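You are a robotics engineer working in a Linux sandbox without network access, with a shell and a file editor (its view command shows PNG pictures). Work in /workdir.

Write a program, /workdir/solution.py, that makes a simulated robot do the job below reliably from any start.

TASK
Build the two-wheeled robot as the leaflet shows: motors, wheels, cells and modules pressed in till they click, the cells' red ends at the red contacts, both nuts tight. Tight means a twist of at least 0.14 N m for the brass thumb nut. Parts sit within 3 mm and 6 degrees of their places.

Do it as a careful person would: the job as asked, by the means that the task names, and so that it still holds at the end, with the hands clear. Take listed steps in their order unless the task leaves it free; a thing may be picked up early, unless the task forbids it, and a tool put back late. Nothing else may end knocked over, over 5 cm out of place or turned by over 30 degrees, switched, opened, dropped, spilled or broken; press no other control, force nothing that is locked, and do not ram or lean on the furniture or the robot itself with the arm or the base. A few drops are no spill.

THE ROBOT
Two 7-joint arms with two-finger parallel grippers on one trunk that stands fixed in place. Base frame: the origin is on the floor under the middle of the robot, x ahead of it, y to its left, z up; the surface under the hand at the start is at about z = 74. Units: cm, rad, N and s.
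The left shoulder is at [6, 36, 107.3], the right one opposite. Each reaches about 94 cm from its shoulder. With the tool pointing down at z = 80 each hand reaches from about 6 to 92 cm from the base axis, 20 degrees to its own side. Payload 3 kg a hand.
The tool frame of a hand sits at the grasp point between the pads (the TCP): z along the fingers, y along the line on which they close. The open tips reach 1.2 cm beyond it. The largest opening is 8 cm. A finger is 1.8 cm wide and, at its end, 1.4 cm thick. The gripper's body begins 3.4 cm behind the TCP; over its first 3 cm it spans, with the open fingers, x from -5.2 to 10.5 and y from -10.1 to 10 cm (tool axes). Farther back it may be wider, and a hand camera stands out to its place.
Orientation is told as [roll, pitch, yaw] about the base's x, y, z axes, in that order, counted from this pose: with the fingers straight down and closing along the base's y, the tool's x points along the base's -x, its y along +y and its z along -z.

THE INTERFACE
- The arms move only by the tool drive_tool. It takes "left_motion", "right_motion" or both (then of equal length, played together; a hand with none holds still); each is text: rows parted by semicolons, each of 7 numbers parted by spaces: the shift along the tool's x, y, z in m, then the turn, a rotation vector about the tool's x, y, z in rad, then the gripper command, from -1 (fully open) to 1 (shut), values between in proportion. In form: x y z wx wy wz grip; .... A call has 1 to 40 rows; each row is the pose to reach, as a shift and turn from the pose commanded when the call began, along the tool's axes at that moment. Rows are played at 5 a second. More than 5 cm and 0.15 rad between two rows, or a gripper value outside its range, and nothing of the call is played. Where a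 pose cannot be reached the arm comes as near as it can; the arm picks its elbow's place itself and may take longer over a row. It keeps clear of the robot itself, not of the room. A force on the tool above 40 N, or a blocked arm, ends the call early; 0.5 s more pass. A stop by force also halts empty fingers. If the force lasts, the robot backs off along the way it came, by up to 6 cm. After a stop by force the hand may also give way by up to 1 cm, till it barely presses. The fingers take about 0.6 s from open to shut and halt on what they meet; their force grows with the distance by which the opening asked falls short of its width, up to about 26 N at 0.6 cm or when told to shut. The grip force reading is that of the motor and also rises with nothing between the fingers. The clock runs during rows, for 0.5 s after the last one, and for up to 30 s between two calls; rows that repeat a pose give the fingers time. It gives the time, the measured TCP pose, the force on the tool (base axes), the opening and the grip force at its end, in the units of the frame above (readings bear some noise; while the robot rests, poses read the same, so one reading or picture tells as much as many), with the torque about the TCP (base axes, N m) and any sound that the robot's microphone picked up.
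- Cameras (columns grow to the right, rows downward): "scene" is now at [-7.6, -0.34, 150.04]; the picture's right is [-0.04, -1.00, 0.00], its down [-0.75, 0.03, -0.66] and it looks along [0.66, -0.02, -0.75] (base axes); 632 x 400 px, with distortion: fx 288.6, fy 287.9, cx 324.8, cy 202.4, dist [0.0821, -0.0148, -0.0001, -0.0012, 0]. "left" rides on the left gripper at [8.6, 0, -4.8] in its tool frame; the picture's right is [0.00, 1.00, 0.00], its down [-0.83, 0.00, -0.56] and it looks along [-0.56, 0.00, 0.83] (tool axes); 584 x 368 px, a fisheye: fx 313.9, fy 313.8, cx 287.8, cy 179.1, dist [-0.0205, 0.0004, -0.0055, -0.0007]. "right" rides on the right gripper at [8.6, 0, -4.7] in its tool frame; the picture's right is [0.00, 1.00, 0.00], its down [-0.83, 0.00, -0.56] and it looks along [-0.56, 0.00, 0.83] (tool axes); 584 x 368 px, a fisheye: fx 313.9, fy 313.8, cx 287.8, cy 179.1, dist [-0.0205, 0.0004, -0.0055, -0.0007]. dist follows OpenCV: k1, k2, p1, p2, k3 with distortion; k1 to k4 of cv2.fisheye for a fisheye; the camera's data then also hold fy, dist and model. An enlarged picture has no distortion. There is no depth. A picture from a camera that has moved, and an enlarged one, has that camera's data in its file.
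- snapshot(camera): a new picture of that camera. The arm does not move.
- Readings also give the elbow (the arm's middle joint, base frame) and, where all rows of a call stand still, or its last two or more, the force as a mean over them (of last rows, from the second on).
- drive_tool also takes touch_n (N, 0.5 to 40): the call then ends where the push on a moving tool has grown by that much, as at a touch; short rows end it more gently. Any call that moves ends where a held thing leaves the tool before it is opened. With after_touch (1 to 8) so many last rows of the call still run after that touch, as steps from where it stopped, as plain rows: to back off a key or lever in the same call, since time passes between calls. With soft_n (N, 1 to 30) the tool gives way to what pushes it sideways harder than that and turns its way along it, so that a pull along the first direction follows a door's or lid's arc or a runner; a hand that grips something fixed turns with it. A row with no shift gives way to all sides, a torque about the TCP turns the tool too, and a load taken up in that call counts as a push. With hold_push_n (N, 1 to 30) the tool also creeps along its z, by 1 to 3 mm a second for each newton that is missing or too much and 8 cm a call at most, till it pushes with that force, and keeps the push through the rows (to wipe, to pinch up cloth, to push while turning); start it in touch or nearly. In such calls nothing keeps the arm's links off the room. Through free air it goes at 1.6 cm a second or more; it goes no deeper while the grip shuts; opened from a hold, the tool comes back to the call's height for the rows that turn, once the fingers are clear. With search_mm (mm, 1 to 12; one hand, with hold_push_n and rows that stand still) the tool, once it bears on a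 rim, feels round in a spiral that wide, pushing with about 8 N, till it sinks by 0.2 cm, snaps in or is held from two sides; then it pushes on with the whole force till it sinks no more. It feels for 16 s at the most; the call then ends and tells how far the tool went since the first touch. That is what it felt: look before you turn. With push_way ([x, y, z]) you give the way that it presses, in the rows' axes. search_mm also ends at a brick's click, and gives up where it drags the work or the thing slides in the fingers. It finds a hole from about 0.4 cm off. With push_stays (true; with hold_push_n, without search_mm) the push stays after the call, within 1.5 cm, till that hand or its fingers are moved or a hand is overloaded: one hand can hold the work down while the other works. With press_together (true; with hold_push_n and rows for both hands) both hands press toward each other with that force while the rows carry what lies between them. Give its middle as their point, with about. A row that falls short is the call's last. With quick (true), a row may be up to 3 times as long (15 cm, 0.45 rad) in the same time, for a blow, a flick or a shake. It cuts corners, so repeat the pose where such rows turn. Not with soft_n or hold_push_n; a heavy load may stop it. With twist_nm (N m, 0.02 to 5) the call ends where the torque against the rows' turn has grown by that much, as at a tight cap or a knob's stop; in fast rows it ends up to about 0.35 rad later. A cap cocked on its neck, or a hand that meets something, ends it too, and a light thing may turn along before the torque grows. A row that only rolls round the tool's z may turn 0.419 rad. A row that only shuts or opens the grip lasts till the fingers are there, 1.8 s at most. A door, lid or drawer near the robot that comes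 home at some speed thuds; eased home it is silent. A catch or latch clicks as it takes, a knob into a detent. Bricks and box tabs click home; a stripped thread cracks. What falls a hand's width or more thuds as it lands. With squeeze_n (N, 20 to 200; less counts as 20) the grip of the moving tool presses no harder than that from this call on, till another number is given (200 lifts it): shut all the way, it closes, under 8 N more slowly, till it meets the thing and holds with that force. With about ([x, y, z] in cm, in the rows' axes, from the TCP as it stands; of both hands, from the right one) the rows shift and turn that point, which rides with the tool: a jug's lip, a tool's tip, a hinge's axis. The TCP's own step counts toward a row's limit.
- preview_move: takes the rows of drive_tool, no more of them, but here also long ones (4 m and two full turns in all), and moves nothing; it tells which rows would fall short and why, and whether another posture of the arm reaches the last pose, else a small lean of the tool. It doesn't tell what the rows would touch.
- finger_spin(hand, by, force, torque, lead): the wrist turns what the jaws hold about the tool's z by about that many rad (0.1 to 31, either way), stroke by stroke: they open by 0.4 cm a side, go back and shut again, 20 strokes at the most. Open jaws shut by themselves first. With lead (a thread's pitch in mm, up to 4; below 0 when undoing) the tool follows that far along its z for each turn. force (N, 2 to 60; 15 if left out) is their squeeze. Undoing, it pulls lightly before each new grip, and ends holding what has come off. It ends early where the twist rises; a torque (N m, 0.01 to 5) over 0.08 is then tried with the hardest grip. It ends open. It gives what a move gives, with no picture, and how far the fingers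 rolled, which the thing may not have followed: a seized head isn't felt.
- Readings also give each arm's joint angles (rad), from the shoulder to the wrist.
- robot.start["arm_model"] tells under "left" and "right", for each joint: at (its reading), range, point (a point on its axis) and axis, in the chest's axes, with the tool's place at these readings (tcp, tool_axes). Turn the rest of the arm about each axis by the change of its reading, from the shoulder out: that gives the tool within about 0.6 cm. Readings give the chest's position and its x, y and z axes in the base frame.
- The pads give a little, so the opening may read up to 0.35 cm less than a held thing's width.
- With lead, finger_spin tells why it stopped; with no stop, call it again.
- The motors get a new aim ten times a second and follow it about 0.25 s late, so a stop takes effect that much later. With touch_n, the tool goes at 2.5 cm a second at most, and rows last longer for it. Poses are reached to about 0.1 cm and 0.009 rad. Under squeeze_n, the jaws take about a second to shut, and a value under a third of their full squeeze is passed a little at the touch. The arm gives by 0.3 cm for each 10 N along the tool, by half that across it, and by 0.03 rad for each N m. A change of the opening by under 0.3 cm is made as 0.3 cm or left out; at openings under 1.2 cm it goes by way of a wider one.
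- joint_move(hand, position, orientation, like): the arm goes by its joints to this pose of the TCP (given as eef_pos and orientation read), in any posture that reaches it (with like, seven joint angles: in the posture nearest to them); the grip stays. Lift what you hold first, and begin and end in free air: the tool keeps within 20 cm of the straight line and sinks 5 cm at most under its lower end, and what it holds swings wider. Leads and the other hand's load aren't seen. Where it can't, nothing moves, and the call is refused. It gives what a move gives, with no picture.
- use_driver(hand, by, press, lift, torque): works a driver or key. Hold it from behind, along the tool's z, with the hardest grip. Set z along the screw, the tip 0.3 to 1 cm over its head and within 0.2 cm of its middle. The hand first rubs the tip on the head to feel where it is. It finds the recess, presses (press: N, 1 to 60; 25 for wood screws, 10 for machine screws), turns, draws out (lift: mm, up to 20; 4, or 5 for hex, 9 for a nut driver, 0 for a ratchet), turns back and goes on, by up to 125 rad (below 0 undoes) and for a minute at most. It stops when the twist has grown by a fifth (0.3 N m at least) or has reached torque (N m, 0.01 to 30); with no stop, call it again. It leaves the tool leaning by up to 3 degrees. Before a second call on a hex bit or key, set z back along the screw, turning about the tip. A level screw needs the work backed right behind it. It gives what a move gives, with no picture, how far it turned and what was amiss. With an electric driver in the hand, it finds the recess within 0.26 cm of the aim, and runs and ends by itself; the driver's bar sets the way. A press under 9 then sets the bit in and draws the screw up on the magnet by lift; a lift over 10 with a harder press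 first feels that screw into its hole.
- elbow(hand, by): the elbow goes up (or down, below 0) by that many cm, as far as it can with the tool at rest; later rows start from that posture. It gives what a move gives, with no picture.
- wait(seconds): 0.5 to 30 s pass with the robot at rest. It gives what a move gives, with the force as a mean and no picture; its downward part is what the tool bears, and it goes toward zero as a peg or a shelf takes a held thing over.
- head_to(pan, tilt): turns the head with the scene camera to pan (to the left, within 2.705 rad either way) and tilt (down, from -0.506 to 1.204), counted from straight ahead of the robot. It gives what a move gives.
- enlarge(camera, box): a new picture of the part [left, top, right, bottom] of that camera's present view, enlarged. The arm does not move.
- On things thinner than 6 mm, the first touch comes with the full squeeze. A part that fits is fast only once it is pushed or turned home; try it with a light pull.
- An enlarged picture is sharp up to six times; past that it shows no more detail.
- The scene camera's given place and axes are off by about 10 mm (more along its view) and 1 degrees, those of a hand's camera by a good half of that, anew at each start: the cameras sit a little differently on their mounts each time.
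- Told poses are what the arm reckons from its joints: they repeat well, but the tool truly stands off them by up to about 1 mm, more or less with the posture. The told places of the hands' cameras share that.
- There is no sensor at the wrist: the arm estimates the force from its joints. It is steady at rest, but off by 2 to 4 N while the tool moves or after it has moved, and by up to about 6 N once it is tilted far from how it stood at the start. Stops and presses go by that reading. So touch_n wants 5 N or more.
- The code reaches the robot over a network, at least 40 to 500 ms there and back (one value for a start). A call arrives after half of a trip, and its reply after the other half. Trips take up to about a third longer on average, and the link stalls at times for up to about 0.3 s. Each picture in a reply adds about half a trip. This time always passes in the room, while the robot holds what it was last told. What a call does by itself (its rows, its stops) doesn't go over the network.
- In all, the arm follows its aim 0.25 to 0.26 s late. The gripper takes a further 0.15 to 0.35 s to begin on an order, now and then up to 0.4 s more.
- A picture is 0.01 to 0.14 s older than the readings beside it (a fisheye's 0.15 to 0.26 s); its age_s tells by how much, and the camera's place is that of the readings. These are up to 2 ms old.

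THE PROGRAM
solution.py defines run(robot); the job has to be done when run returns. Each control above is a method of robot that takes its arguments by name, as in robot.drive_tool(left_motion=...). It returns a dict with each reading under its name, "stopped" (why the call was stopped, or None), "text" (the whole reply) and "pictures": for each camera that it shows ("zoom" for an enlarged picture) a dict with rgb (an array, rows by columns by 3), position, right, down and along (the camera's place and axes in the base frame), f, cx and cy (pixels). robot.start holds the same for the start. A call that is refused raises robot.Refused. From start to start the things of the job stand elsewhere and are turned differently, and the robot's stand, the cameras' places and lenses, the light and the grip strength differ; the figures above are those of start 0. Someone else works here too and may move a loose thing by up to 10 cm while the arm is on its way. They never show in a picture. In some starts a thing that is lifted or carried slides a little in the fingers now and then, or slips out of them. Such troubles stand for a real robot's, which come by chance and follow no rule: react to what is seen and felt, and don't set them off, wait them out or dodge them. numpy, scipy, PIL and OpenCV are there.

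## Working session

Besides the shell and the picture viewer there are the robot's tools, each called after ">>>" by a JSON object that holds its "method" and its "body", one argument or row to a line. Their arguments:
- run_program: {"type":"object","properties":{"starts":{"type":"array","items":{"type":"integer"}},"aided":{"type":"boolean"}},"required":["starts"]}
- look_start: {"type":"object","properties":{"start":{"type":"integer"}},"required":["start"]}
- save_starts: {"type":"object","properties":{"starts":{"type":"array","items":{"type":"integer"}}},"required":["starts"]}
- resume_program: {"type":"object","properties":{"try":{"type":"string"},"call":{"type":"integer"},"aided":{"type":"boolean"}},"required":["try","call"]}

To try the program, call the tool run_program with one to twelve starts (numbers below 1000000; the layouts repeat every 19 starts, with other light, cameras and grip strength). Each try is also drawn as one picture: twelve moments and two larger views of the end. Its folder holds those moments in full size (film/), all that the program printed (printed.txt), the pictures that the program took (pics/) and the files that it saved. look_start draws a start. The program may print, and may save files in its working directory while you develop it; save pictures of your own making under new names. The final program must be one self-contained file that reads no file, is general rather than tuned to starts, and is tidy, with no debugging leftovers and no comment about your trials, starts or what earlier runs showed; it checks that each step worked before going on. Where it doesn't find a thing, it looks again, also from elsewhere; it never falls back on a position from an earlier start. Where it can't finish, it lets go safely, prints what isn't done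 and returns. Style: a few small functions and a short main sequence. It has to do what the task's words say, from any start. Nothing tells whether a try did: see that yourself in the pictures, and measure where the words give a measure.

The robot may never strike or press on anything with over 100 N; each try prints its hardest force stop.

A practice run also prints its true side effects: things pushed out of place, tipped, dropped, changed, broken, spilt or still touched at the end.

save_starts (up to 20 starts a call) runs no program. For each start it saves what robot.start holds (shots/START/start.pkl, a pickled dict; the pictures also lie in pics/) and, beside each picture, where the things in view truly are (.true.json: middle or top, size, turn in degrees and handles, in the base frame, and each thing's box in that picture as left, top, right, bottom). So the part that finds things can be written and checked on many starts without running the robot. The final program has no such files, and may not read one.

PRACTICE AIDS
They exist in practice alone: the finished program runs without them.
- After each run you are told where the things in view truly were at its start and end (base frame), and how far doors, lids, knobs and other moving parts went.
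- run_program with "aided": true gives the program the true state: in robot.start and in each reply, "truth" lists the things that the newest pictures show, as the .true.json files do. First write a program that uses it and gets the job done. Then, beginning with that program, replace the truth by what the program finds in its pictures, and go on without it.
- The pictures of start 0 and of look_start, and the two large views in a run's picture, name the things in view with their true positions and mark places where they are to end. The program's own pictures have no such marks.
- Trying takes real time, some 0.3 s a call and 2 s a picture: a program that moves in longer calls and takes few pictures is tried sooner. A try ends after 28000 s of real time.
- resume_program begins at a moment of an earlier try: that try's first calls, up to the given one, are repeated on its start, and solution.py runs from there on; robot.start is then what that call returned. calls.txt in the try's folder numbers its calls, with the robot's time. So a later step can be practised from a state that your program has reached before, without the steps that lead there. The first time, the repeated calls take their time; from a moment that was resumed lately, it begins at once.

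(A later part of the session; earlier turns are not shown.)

```bash
cd /workdir; ls -la . src dev; cat build.py
```

```text
.:
total 104
drwxr-xr-x 10 agent agent  4096 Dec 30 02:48 .
drwxr-xr-x 22 root  root   4096 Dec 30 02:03 ..
drwxr-xr-x  2 agent agent  4096 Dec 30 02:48 __pycache__
-rw-r--r--  1 agent agent   367 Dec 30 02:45 build.py
drwxr-xr-x  4 agent agent  4096 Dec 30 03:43 dev
-rw-r--r--  1 agent agent   621 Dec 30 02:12 mont.py
drwxr-xr-x  2 agent agent  4096 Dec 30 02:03 pics
drwxr-xr-x 15 agent agent  4096 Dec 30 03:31 runs
drwxr-xr-x 21 agent agent  4096 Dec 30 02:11 shots
-rw-r--r--  1 agent agent 49892 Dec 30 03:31 solution.py
drwxr-xr-x  2 agent agent  4096 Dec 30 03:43 src
drwxr-xr-x  3 agent agent  4096 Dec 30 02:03 start0
drwxr-xr-x  2 agent agent  4096 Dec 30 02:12 v

dev:
total 101396
drwxr-xr-x  4 agent agent     4096 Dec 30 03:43 .
drwxr-xr-x 10 agent agent     4096 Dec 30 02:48 ..
drwxr-xr-x  2 agent agent     4096 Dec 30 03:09 __pycache__
-rw-r--r--  1 agent agent      176 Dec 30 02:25 cal0.npy
-rw-r--r--  1 agent agent      176 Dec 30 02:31 calL.npy
-rw-r--r--  1 agent agent      176 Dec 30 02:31 calR.npy
-rw-r--r--  1 agent agent 63476043 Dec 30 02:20 cap1.pkl
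-rw-r--r--  1 agent agent 40134388 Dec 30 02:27 cap2.pkl
-rw-r--r--  1 agent agent       45 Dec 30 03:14 cfg.py
-rw-r--r--  1 agent agent     1894 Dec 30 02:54 common.py
-rw-r--r--  1 agent agent     3878 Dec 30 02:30 devfit.py
-rw-r--r--  1 agent agent     1983 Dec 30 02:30 f_cal.py
-rw-r--r--  1 agent agent     1333 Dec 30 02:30 f_chassis.py
-rw-r--r--  1 agent agent     2938 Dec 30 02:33 f_fix.py
-rw-r--r--  1 agent agent     2420 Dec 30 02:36 f_fix2.py
-rw-r--r--  1 agent agent     6063 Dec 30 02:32 f_parts.py
-rw-r--r--  1 agent agent     1422 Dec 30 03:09 hook.py
-rw-r--r--  1 agent agent     1519 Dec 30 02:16 kin.py
-rw-r--r--  1 agent agent     4619 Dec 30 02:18 lib0.py
-rw-r--r--  1 agent agent      389 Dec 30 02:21 sh.py
-rw-r--r--  1 agent agent     4743 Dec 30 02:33 shapes.py
-rw-r--r--  1 agent agent      790 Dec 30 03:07 show.py
-rw-r--r--  1 agent agent    54434 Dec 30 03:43 sol.py
drwxr-xr-x  2 agent agent     4096 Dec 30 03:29 st
-rw-r--r--  1 agent agent     1719 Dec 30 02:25 t.py
-rw-r--r--  1 agent agent      839 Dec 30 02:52 t_plan.py
-rw-r--r--  1 agent agent      869 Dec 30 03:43 t_scene.py
-rw-r--r--  1 agent agent      784 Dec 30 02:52 tr.py
-rw-r--r--  1 agent agent     2885 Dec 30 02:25 tri.py
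-rw-r--r--  1 agent agent    14018 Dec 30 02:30 vis.py
-rw-r--r--  1 agent agent     5731 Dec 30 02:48 x1.py
-rw-r--r--  1 agent agent     1573 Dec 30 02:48 x2.py
-rw-r--r--  1 agent agent     2419 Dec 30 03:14 x3.py
-rw-r--r--  1 agent agent      816 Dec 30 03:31 x4.py

src:
total 76
drwxr-xr-x  2 agent agent  4096 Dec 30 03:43 .
drwxr-xr-x 10 agent agent  4096 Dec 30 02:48 ..
-rw-r--r--  1 agent agent 14772 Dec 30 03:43 a_vis.py
-rw-r--r--  1 agent agent  8205 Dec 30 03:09 b_kit.py
-rw-r--r--  1 agent agent  7686 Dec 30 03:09 c_arm.py
-rw-r--r--  1 agent agent   835 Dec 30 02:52 d_bench.py
-rw-r--r--  1 agent agent  8154 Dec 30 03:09 e_plan.py
-rw-r--r--  1 agent agent  5332 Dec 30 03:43 f_find.py
-rw-r--r--  1 agent agent  9438 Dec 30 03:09 g_steps.py
import sys,glob
src=''.join(open(f).read().rstrip('\n')+'\n\n\n' for f in sorted(glob.glob('/workdir/src/[a-z]_*.py'))).rstrip('\n')+'\n'
open('/workdir/dev/sol.py','w').write(src)
if len(sys.argv)>1:
    if sys.argv[1]!='final': src+='\n\n'+open(f'/workdir/dev/{sys.argv[1]}.py').read()
    open('/workdir/solution.py','w').write(src)
print(src.count('\n'),'lines')
```

```bash
cd /workdir; cat src/a_vis.py src/b_kit.py
```

```text
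"""Builds the two-wheeled robot from its kit, in the order of the leaflet."""
from collections import Counter, namedtuple
from functools import lru_cache
from itertools import product

import cv2
import numpy as np
from scipy.optimize import least_squares
from scipy.spatial import ConvexHull
from scipy.spatial.transform import Rotation as Rot

# ---------------------------------------------------------------- poses

def pose(at=(0, 0, 0), turn=(0, 0, 0)):
    """A 4 x 4 pose from a place and a rotation vector or matrix."""
    T = np.eye(4)
    T[:3, :3] = turn if np.ndim(turn) == 2 else Rot.from_rotvec(turn).as_matrix()
    T[:3, 3] = at
    return T


def inv(T):
    return pose(-T[:3, :3].T @ T[:3, 3], T[:3, :3].T)


def carry(T, points):
    return np.asarray(points) @ T[:3, :3].T + T[:3, 3]


def turn_of(T):
    return Rot.from_matrix(T[:3, :3]).as_rotvec()


def nudged(T, step):
    """T shifted and turned about its own origin, in base axes."""
    return pose(T[:3, 3] + step[:3], Rot.from_rotvec(step[3:]).as_matrix() @ T[:3, :3])


def offset(A, B):
    """The step that nudges A onto B."""
    return np.r_[B[:3, 3] - A[:3, 3], turn_of(B @ inv(A))]


def yaw_of(T):
    return np.arctan2(T[1, 0], T[0, 0])


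def unit(v):
    return v / (np.linalg.norm(v, axis=-1, keepdims=True) + 1e-12)


# ---------------------------------------------------------------- shapes

PAINT = {
    "alu": (1.0, 1.0, 1.03), "steel": (0.9, 0.9, 0.9), "white": (1.1, 1.1, 1.1), "black": (0.16, 0.16, 0.16),
    "jig": (0.33, 0.33, 0.36), "bore": (0.42, 0.42, 0.42), "grey": (0.45, 0.45, 0.5), "yellow": (1.15, 0.9, 0.12),
    "blue": (0.22, 0.42, 0.95), "navy": (0.13, 0.25, 0.65), "red": (0.95, 0.17, 0.15), "green": (0.25, 0.75, 0.33),
    "board": (0.15, 0.58, 0.28), "gold": (1.0, 0.85, 0.5), "brass": (0.85, 0.72, 0.35), "tarnish": (0.35, 0.3, 0.12),
    "purple": (0.55, 0.22, 0.8), "edge": (0.65, 0.62, 0.5), "mat": (0.74, 0.85, 0.83), "table": (1.0, 1.0, 1.0),
    "hub": (0.85, 0.85, 0.82),
}
PAINTS = list(PAINT)
MAT, UNKNOWN = PAINTS.index("mat"), -1


def slab(paint, xs, ys, zs, corner=0.0):
    """A box with rounded upright corners; a single height gives a printed patch."""
    zs = (zs, zs + 0.003) if np.isscalar(zs) else zs
    (x0, x1), (y0, y1) = sorted(xs), sorted(ys)
    angles = np.linspace(0, np.pi / 2, 4 if corner else 1)
    ring = [(x + sx * corner * (np.cos(a) - 1), y + sy * corner * (np.sin(a) - 1))
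            for sx, x in ((-1, x0), (1, x1)) for sy, y in ((-1, y0), (1, y1)) for a in angles]
    return paint, np.array([(x, y, z) for x, y in ring for z in zs], float)


def turned(paint, axis, at, *profile, sides=24):
    """A round solid about an axis through `at`, from (height, radius) pairs."""
    if len(profile) == 1:
        profile = ((profile[0][0] - 0.003, profile[0][1]), (profile[0][0] + 0.003, profile[0][1]))
    a = np.arange(sides) * 2 * np.pi / sides
    rings = np.concatenate([np.c_[np.full(sides, h), r * np.cos(a), r * np.sin(a)] for h, r in profile])
    return paint, np.roll(rings, axis, axis=1) + at


def wall(paint, axis, run, inner, outer, height, bevel=0.0):
    """An upright wall along x or y with a lead-in at its inner top edge."""
    lip = inner + bevel * np.sign(outer - inner)
    section = [(inner, 0), (outer, 0), (outer, height), (lip, height), (inner, height - 1.7 * bevel)]
    return paint, np.array([((t, s, z), (s, t, z))[axis] for t in run for s, z in section], float)


def pocket(paint, x, y, half_x, half_y, thick, height, bevel=0.0):
    return [solid for s in (-1, 1) for solid in (
        wall(paint, 0, (x - half_x - thick, x + half_x + thick), y + s * half_y, y + s * (half_y + thick), height, bevel),
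        wall(paint, 1, (y - half_y - thick, y + half_y + thick), x + s * half_x, x + s * (half_x + thick), height, bevel))]


def span(middle, size):
    return middle - size / 2, middle + size / 2


class Shape:
    """A thing made of painted convex solids."""

    def __init__(self, *solids):
        self.solids = solids
        self.paint = np.array([PAINTS.index(paint) for paint, _ in solids])
        self.points = np.concatenate([points for _, points in solids])
        planes, ends, faces, owner, first = [], [], [], [], 0
        for k, (_, points) in enumerate(solids):
            hull = ConvexHull(points)
            planes.append(hull.equations[np.unique(hull.equations.round(5) + 0.0, axis=0, return_index=True)[1]])
            for i, corner in np.argwhere(hull.neighbors > np.arange(len(hull.neighbors))[:, None]):
                pair = hull.equations[[i, hull.neighbors[i, corner]]]
                if pair[0, :3] @ pair[1, :3] < 0.99999:
                    ends.append(np.delete(hull.simplices[i], corner) + first)
                    faces.append(pair)
                    owner.append(k)
            first += len(points)
        self.first_plane = np.cumsum([0] + [len(p) for p in planes[:-1]])
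        self.planes = np.concatenate(planes).astype(np.float32)
        self.ends, self.faces, self.owner = np.array(ends), np.array(faces), np.array(owner)
        self.low, self.high = self.points.min(0), self.points.max(0)
        a, b = self.points[self.ends.T]
        self.wires = np.unique(np.round(np.concatenate([a + share * (b - a) for share in np.linspace(0, 1, 9)]) * 2), axis=0) / 2
        self.middle, self.radius = (self.low + self.high) / 2, np.linalg.norm(self.high - self.low) / 2

    def holds(self, points, margin):
        """Whether any of the points lies in a solid, or within the margin of it."""
        points = points[np.linalg.norm(points - self.middle, axis=1) < self.radius + margin]
        outside = np.maximum.reduceat(points @ self.planes[:, :3].T + self.planes[:, 3], self.first_plane, axis=1)
        return bool((outside < margin).any())

    def cast(self, T, eye, rays):
        """Distance to the first solid on each ray (inf for none), and that solid's paint."""
        depth, paint = np.full(len(rays), np.inf), np.full(len(rays), UNKNOWN)
        eye, rays = carry(inv(T), eye), rays @ T[:3, :3]
        near = np.linalg.norm(np.cross(self.middle - eye, rays), axis=1) < self.radius
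        if near.any():
            slope = rays[near].astype(np.float32) @ self.planes[:, :3].T
            slope[slope == 0] = 1e-9
            t = -(self.planes @ np.append(eye, 1)).astype(np.float32) / slope
            enter = np.maximum.reduceat(np.where(slope < 0, t, -np.inf), self.first_plane, axis=1)
            leave = np.minimum.reduceat(np.where(slope > 0, t, np.inf), self.first_plane, axis=1)
            enter[(enter > leave) | (enter < 0)] = np.inf
            depth[near] = enter.min(1)
            paint[near] = self.paint[enter.argmin(1)]
        return depth, np.where(np.isfinite(depth), paint, UNKNOWN)


def cast(things, eye, rays):
    depth, paint = np.full(len(rays), np.inf), np.full(len(rays), UNKNOWN)
    for shape, T in things:
        d, p = shape.cast(T, eye, rays)
        paint, depth = np.where(d < depth, p, paint), np.minimum(d, depth)
    return depth, paint


# ---------------------------------------------------------------- pictures

def tint(rgb):
    """Log brightness and two colour coordinates of white-balanced values."""
    r, g, b = np.moveaxis(np.asarray(rgb, np.float32), -1, 0)
    level = (r + g + b) / 3 + 0.15
    return np.stack([np.log(level), (r - g) / level, (r + g - 2 * b) / (1.73 * level)], -1)


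TINTS = tint(list(PAINT.values()))
SPREADS = np.array([(0.35, s, s) for s in 0.06 + 0.22 * np.linalg.norm(TINTS[:, 1:], axis=1)], np.float32)


def likeness(tints, paint):
    """From 0 to 1: how well colours suit a paint."""
    return np.exp(-0.5 * (((tints - TINTS[paint]) / SPREADS[paint]) ** 2).sum(-1))


class View:
    """An undistorted, white-balanced picture with its camera's pose."""

    def __init__(self, picture, T, white):
        self.rgb = (picture["rgb"] / white).astype(np.float32)
        self.T, self.f, self.centre = T, picture["f"], np.array([picture["cx"], picture["cy"]])
        self.size = np.array(self.rgb.shape[1::-1])

    @property
    def eye(self):
        return self.T[:3, 3]

    def project(self, points):
        c = (np.asarray(points) - self.eye) @ self.T[:3, :3]
        return self.f * c[..., :2] / np.maximum(c[..., 2:], 0.1) + self.centre

    def rays(self, pixels):
        flat = (np.asarray(pixels) - self.centre) / self.f
        return unit(np.concatenate([flat, np.ones_like(flat[..., :1])], -1) @ self.T[:3, :3].T)

    def shows(self, pixels, margin=3):
        return ((pixels > margin) & (pixels < self.size - 1 - margin)).all(-1)

    def colours(self, pixels, blur=0.7):
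        grid = np.asarray(pixels, np.float32)
        return cv2.remap(cv2.GaussianBlur(self.rgb, (0, 0), blur), grid, None, cv2.INTER_LINEAR,
                         borderMode=cv2.BORDER_REPLICATE)


def outline(view, shape, T, others, count):
    """Points of the shape's visible paint borders: place, direction and the paints on either side."""
    facing = shape.faces @ np.append(carry(inv(T), view.eye), 1) > 0
    edges = np.flatnonzero(facing[:, 0] != facing[:, 1])
    a, b = (carry(T, shape.points[shape.ends[edges, k]]) for k in (0, 1))
    pa, pb = view.project(a), view.project(b)
    lengths = np.linalg.norm(pb - pa, axis=1)
    marks = np.arange(1.0, lengths.sum(), max(3.0, lengths.sum() / count))
    k = np.searchsorted(np.cumsum(lengths), marks)
    share = 1 - (np.cumsum(lengths)[k] - marks) / lengths[k]
    places = a[k] + share[:, None] * (b - a)[k]
    pixels, normals = view.project(places), unit(pb - pa)[k, ::-1] * (1, -1)
    distance = np.linalg.norm(places - view.eye, axis=1)
    own, keep = shape.paint[shape.owner[edges[k]]], view.shows(pixels)
    sides = []
    for gap in (-0.3, 0.3, -2.0, 2.0):
        depth, paint = cast([(shape, T), *others], view.eye, view.rays(pixels + gap * normals))
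        sides.append(paint)
        if abs(gap) < 1:
            keep &= depth > distance - 0.12 - 8 * distance / view.f
    keep &= (sides[0] != sides[1]) & ((sides[0] == own) | (sides[1] == own))
    keep &= (sides[0] == sides[2]) & (sides[1] == sides[3])
    keep &= (np.minimum(*sides[:2]) == UNKNOWN) | (np.abs(TINTS[sides[0]] - TINTS[sides[1]]).max(1) > 0.2)
    return dict(places=carry(inv(T), places)[keep], normals=normals[keep], paints=np.c_[sides[0], sides[1]][keep],
                edge=edges[k][keep], share=share[keep])


def find_edges(view, T, marks, reach):
    """Colour steps across each outline point: their offsets in pixels and how well they suit its paints."""
    step = max(0.8, reach / 10)
    along = np.arange(-13, 14) * step
    pixels = view.project(carry(T, marks["places"]))
    profile = view.colours(pixels[:, None] + along[:, None] * marks["normals"][:, None], 0.5 + 0.4 * step)
    level = np.sqrt(profile.mean(-1) + 0.1)[:, 1:-1]
    slope = np.linalg.norm(profile[:, 2:] - profile[:, :-2], axis=-1)
    before, here, after = slope[:, 1:-3], slope[:, 2:-2], slope[:, 3:-1]
    offsets = along[3:-3] + step * np.clip(0.5 * (before - after) / np.minimum(before - 2 * here + after, -1e-6), -1, 1)
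    score = (here >= before) * (here > after) * np.tanh((here / level[:, 2:-2] / 0.09) ** 2)
    tints = tint(profile)
    for paint, colours in zip(marks["paints"].T, (tints[:, :-6], tints[:, 6:])):
        score *= np.where(paint[:, None] == UNKNOWN, 0.8, 0.2 + 0.8 * np.sqrt(likeness(colours, paint[:, None])))
    jump = TINTS[marks["paints"][:, 1]] - TINTS[marks["paints"][:, 0]]
    wrong_way = np.einsum("nkc,nc->nk", tints[:, 5:-1] - tints[:, 1:-5], jump) < 0
    score[wrong_way & (marks["paints"].min(1) != UNKNOWN)[:, None]] *= 0.05
    return (pixels * marks["normals"]).sum(1)[:, None] + offsets, score


def edge_terms(view, T, marks, found, blur):
    """Each outline point's miss in pixels, its weight and its change with a step of the pose."""
    places = carry(T, marks["places"])
    misses = found[0] - (view.project(places) * marks["normals"]).sum(1)[:, None]
    votes = found[1] * np.exp(-0.5 * (misses / blur) ** 2)
    total = votes.sum(1)
    c = (places - view.eye) @ view.T[:3, :3]
    pull = np.c_[marks["normals"], -(marks["normals"] * c[:, :2]).sum(1) / c[:, 2]] * view.f / c[:, 2:] @ view.T[:3, :3].T
    change = np.c_[pull, np.cross(places - T[:3, 3], pull)]
    return (votes * misses).sum(1) / (total + 1e-9), total / (total + 0.15), change


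def fit(shape, guess, views, slack, reach=0.4, others=(), axes=np.eye(3), count=900):
    """Refine a pose until the shape's outline lies on the pictures' edges.

    slack says how far the guess may be off along and about the given axes.
    Returns the pose, the share of the outline that was seen, and how firmly each direction is fixed.
    """
    frame = np.kron(np.eye(2), axes)
    prior = frame @ np.diag(1 / np.square(slack)) @ frame.T
    T, seen, firmness = guess, 0.0, prior
    for width in (reach, reach, reach / 2, reach / 4, reach / 10, 0):
        sights = []
        for view in views:
            marks = outline(view, shape, T, others, count)
            pixels = max(5.0, width * view.f / np.linalg.norm(T[:3, 3] - view.eye))
            if len(marks["places"]) > 10:
                sights.append((view, marks, find_edges(view, T, marks, pixels), pixels))
        if not sights:
            return T, 0.0, prior
        for share in (0.6, 0.4, 0.3, 0.2):
            firmness, push, weights = prior.copy(), prior @ offset(T, guess), []
            for view, marks, found, pixels in sights:
                miss, weight, change = edge_terms(view, T, marks, found, share * pixels)
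                weights.append(weight)
                weight = weight * min(1.0, 60 / len(weight)) / (0.2 * pixels) ** 2
                firmness += change.T @ (weight[:, None] * change)
                push += change.T @ (weight * miss)
            T, seen = nudged(T, 1.3 * np.linalg.solve(firmness, push)), np.concatenate(weights).mean()
    return T, seen, firmness


def solve_mount(sights, mount_slack=(0.6, 0.01)):
    """How a camera really sits, from poses of one fixed, level thing fitted under its told poses."""
    def misses(x):
        thing = pose(x[6:9], (0, 0, x[9]))
        rows = [x[:6] / np.repeat(mount_slack, 3)]
        for told, relative, firmness in sights:
            spread = np.linalg.inv(firmness) + np.diag(np.repeat([0.03, 0.002], 3) ** 2)
            rows.append(np.linalg.solve(np.linalg.cholesky(spread), offset(told @ pose(x[:3], x[3:6]) @ relative, thing)))
        return np.concatenate(rows)
    first = sights[0][0] @ sights[0][1]
    result = least_squares(misses, np.r_[np.zeros(6), first[:3, 3], yaw_of(first)], loss="soft_l1")
    x = result.x
    return pose(x[:3], x[3:6]), pose(x[6:9], (0, 0, x[9])), np.sqrt(np.mean(result.fun ** 2))
# ---------------------------------------------------------------- the kit, each part as it sits in the finished robot

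STUDS = (-4.8, 1.0)
HOLDERS = (3.3, 6.4)
BAY = (-1.8, 3.4)
SHAFT = (-2.1, 1.1)
PLUGS = {"driver": (4.3, 3.0, 0.675, 0.675), "screen": (4.3, -2.8, 0.475, 0.975), "buzzer": (-3.4, -3.2, 0.475, 0.475),
         "controller": (0.0, 0.0, 0.475, 2.175), "sensor": (-5.3, 0.0, 0.625, 1.275)}


def chassis_solids():
    yield slab("alu", (-8.6, 7.8), (-4.6, 4.6), (-0.3, 0), 0.5)
    yield from (turned("steel", 2, (x, 0, 0), (0, 0.29), (3.65, 0.29), (3.8, 0.17), sides=12) for x in STUDS)
    for s, mark, contact in ((1, "yellow", "black"), (-1, "blue", "red")):
        yield slab(mark, span(-6.6, 1.4), span(s * BAY[1], 1.4), 0, 0.3)
        yield from pocket("black", BAY[0], s * BAY[1], 3.295, 0.993, 0.2, 0.7, 0.1)
        for x in HOLDERS:
            yield wall(contact, 0, span(x, 2.32), s * 3.305, s * 3.605, 1.5, 0.16)
            yield from (wall("black", 1, (s * 2.0, s * 3.305), x + d * 0.96, x + d * 1.16, 1.05, 0.1) for d in (-1, 1))


def deck_solids():
    yield from circuit_board("board", (-6.3, 6.1), (-4.4, 4.4), -0.25, 0, 0.4)
    yield slab("grey", span(-3.3, 0.8), span(2.9, 1.0), (0, 0.15))
    yield from (turned("bore", 2, (x, 0, 0), (0, 0.35), sides=16) for x in (-2.9, 2.9))
    for x, y, half_x, half_y in PLUGS.values():
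        half_x, half_y = half_x + 0.035, half_y + 0.035
        yield from pocket("black", x, y, half_x, half_y, 0.2, 0.7, 0.1)[:3]
        yield from (wall("black", 1, (y + s * 0.25, y + s * (half_y + 0.2)), x + half_x, x + half_x + 0.2, 0.7, 0.1) for s in (-1, 1))
        yield slab("black", span(x, 2 * half_x), span(y, 2 * half_y), (0, 0.03))


def circuit_board(paint, xs, ys, bottom=0.8, top=0.96, corner=0.2):
    return slab("edge", xs, ys, (bottom, top - 0.003), corner), slab(paint, xs, ys, top - 0.003, corner)


def module(name, *solids):
    half_x, half_y = PLUGS[name][2:]
    return Shape(slab("black", (-half_x, half_x), (-half_y, half_y), (0, 0.8)),
                 slab("black", (half_x, half_x + 0.14), (-0.16, 0.16), (0, 0.7)), *solids)


def motor(paint, side):
    corners = [slab(paint, (-3.25 + a, 0.55 - a), (-0.95 + b, 0.95 - b), (c, 2.2 - c))[1] for a, b, c in 0.09 * (1 - np.eye(3))]
    ring = [(y, 1.1 + s * np.sqrt(1.04 ** 2 - y * y)) for y in np.linspace(-0.9, 0.9, 9) for s in (-1, 1)]
    can = [(paint, np.array([(x, y, z) for x in xs for y, z in ring])) for paint, xs in (("steel", (0.55, 2.8)), ("black", (2.8, 3.25)))]
    shaft = turned("white", 1, (SHAFT[0], 0, SHAFT[1]), (side * 0.95, 0.27), (side * 2.15, 0.27), (side * 2.25, 0.17), sides=16)
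    return Shape((paint, np.concatenate(corners)), *can, shaft)


ORIGIN = (0, 0, 0)
CHASSIS = Shape(*chassis_solids())
SHAPES = {
    "yellow motor": motor("yellow", 1),
    "blue motor": motor("blue", -1),
    "wheel": Shape(turned("black", 1, ORIGIN, (-0.79, 2.6), (-0.55, 2.695), (0.55, 2.695), (0.79, 2.6), sides=48),
                   turned("hub", 1, ORIGIN, (-0.8, 2.0), (0.8, 2.0), sides=48), turned("red", 1, ORIGIN, (-0.85, 0.445)),
                   turned("bore", 1, ORIGIN, (0.85, 0.3), sides=16)),
    "cell": Shape(turned("green", 1, ORIGIN, (-2.21, 0.912), (3.19, 0.912), (3.25, 0.85)),
                  turned("red", 1, ORIGIN, (-3.19, 0.85), (-3.13, 0.912), (-2.21, 0.912)),
                  turned("steel", 1, ORIGIN, (-3.25, 0.35), (-3.19, 0.35), sides=16), turned("steel", 1, ORIGIN, (3.25, 0.68))),
    "spacer": Shape(turned("alu", 2, ORIGIN, (0, 0.7), (2.8, 0.7)), turned("bore", 2, ORIGIN, (2.8, 0.35), sides=16)),
    "deck": Shape(*deck_solids()),
    "nut": Shape(turned("brass", 2, ORIGIN, (0.68, 1.1), (1.58, 1.1)), turned("brass", 2, ORIGIN, (0, 0.755), (0.68, 0.755)),
                 turned("tarnish", 2, ORIGIN, (1.58, 0.34), sides=16)),
    "screen": module("screen", *circuit_board("navy", (-1.35, 1.35), (-1.35, 1.35)), slab("black", (-1.12, 0.645), (-1.29, 1.29), (0.96, 1.21)),
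                     *(turned("gold", 2, (1.05, y, 0), (0.96, 0.16), sides=12) for y in (-1.1, 1.1))),
    "driver": module("driver", *circuit_board("red", (-1.2, 1.2), (-1.1, 1.1)), slab("steel", (-0.5, 0.9), (-0.7, 0.7), (0.96, 1.95)),
                     turned("gold", 2, (-0.87, 0.6, 0), (0.96, 0.2), (1.26, 0.2), sides=16)),
    "buzzer": module("buzzer", turned("black", 2, ORIGIN, (0.8, 0.8), (0.9, 0.9), (1.69, 0.9), (1.8, 0.785), sides=32),
                     slab("white", span(-0.6, 0.2), span(0, 0.5), 1.8), turned("steel", 2, ORIGIN, (1.8, 0.16), sides=12)),
    "sensor": module("sensor", slab("purple", (0.39, 0.55), (-2.25, 2.25), (0.8, 2.9)),
                     *(turned("steel", 0, (0, y, 1.9), (-0.65, 0.8), (0.39, 0.8)) for y in (-1.3, 1.3))),
    "controller": module("controller", *circuit_board("grey", (-1.4, 1.4), (-2.8, 2.8)), slab("white", (-0.84, 0.84), (0.02, 1.8), (0.96, 1.27)),
                         slab("black", (-0.9, 0.9), (1.8, 2.8), (0.96, 1.0)), slab("white", (-0.41, 0.41), (-2.75, -2.03), (0.96, 1.26), 0.1),
                         *(slab("white", span(x, 0.3), span(-2.17, 0.4), (0.96, 1.08)) for x in (-0.9, 0.9))),
}


def fixture_solids():
    yield slab("jig", (-8.95, 8.14), (-4.95, 4.95), (TABLE, -0.31))
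    for s in (-1, 1):
        for x, d in ((-8.67, -1), (7.86, 1)):
            yield slab("jig", (x - 1.2 * d, x + 0.28 * d), (s * 4.67, s * 4.95), (TABLE, 0.29))
            yield slab("jig", (x, x + 0.28 * d), (s * 3.17, s * 4.95), (TABLE, 0.29))
        yield slab("jig", span(RACK[0], 5.2), span(s * RACK[1], 4.0), (TABLE, TABLE + 0.3))
        yield from ((paint, points + (0, 0, TABLE)) for paint, points in pocket("jig", RACK[0], s * RACK[1], 2.24, 0.94, 0.25, 1.2))
        for x in (TRAY[0] - 2.3, TRAY[0] + 2.3):
            yield slab("jig", span(x, 2.4), (TRAY[1] + s * 3.3, TRAY[1] + s * 3.55), (TABLE, TABLE + 1.22))
            yield from (slab("jig", span(x + d * 1.07, 0.26), (TRAY[1] + s * 2.0, TRAY[1] + s * 3.3), (TABLE, TABLE + 1.22)) for d in (-1, 1))
        yield slab("jig", span(STAND[0] + s * 4.4, 0.8), span(STAND[1], 5.6), (TABLE, TABLE + 1.2))
    yield slab("jig", span(TRAY[0], 7.2), span(TRAY[1], 7.6), (TABLE, TABLE + 0.28))
    yield slab("jig", span(STAND[0], 10.4), span(STAND[1], 5.6), (TABLE, TABLE + 0.25))


def surrounding_solids():
    """The leaflets and the neighbouring kits, as room that the hands keep out of."""
    for ys in ((-21, 23.5), (43, 70), (-70, -56)):
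        yield from (slab("white", (20.5 + 0.36 * z, 45), ys, (TABLE, TABLE + z + 1)) for z in range(28))
    yield slab("white", (-3, 3), (37.5, 70), (TABLE, TABLE + 2.5))
    yield slab("white", (-10, 13), (42, 70), (TABLE, TABLE + 2.0))
    yield slab("white", (-10, 13), (53, 70), (TABLE, TABLE + 9.0))


TABLE, RACK, TRAY, STAND = -3.03, (5.0, 15.0), (-6.5, 24.5), (8.6, -25.5)
FIXTURES, SURROUNDINGS = Shape(*fixture_solids()), Shape(*surrounding_solids())
HERE = np.eye(4)


def finger_solids(width):
    for s in (-1, 1):
        yield slab("black", (-0.9, 0.9), (s * width / 2, s * (width / 2 + 1.45)), (-0.6, 1.2))
        yield "steel", np.array([(x, s * (width / 2 + y), z) for x in (-1.1, 1.1)
                                 for y, z in ((0.7, -0.6), (1.45, -0.6), (2.6, -2.7), (2.6, -3.4), (1.0, -3.4))])


DECK = pose((-1.9, 0, 3.05))
STEPS = [
    ("yellow motor", pose((BAY[0], BAY[1], 0))), ("blue motor", pose((BAY[0], -BAY[1], 0))),
    *(("wheel", pose((BAY[0] + SHAFT[0], side * 5.57, SHAFT[1]), (0, 0, turn))) for side, turn in ((-1, 0), (1, np.pi))),
    *(("cell", pose((x, 0, 0.91))) for x in HOLDERS),
    *(("spacer", pose((x, 0, 0))) for x in STUDS),
    ("deck", DECK),
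    *(("nut", pose((x, 0, DECK[2, 3]))) for x in STUDS),
    *((name, DECK @ pose((*PLUGS[name][:2], 0))) for name in ("screen", "driver", "buzzer", "sensor", "controller")),
]
LET_GO = {"cell": 0.6, "spacer": 0.6, "nut": 0.1}
ENTRY = {"wheel": 0.95, "cell": 1.5, "spacer": 3.8, "deck": 1.0}
PRESS_AT = {"yellow motor": (-0.3, 0, 3.4), "blue motor": (-0.3, 0, 3.4), "wheel": (0, -1.72, 0.3), "cell": (0, 0, 2.11), "screen": (0, 0, 2.41),
            "driver": (0, 0, 3.15), "buzzer": (0, 0, 3.0), "sensor": (0, 0, 4.1), "controller": (0, 0, 2.47)}
```

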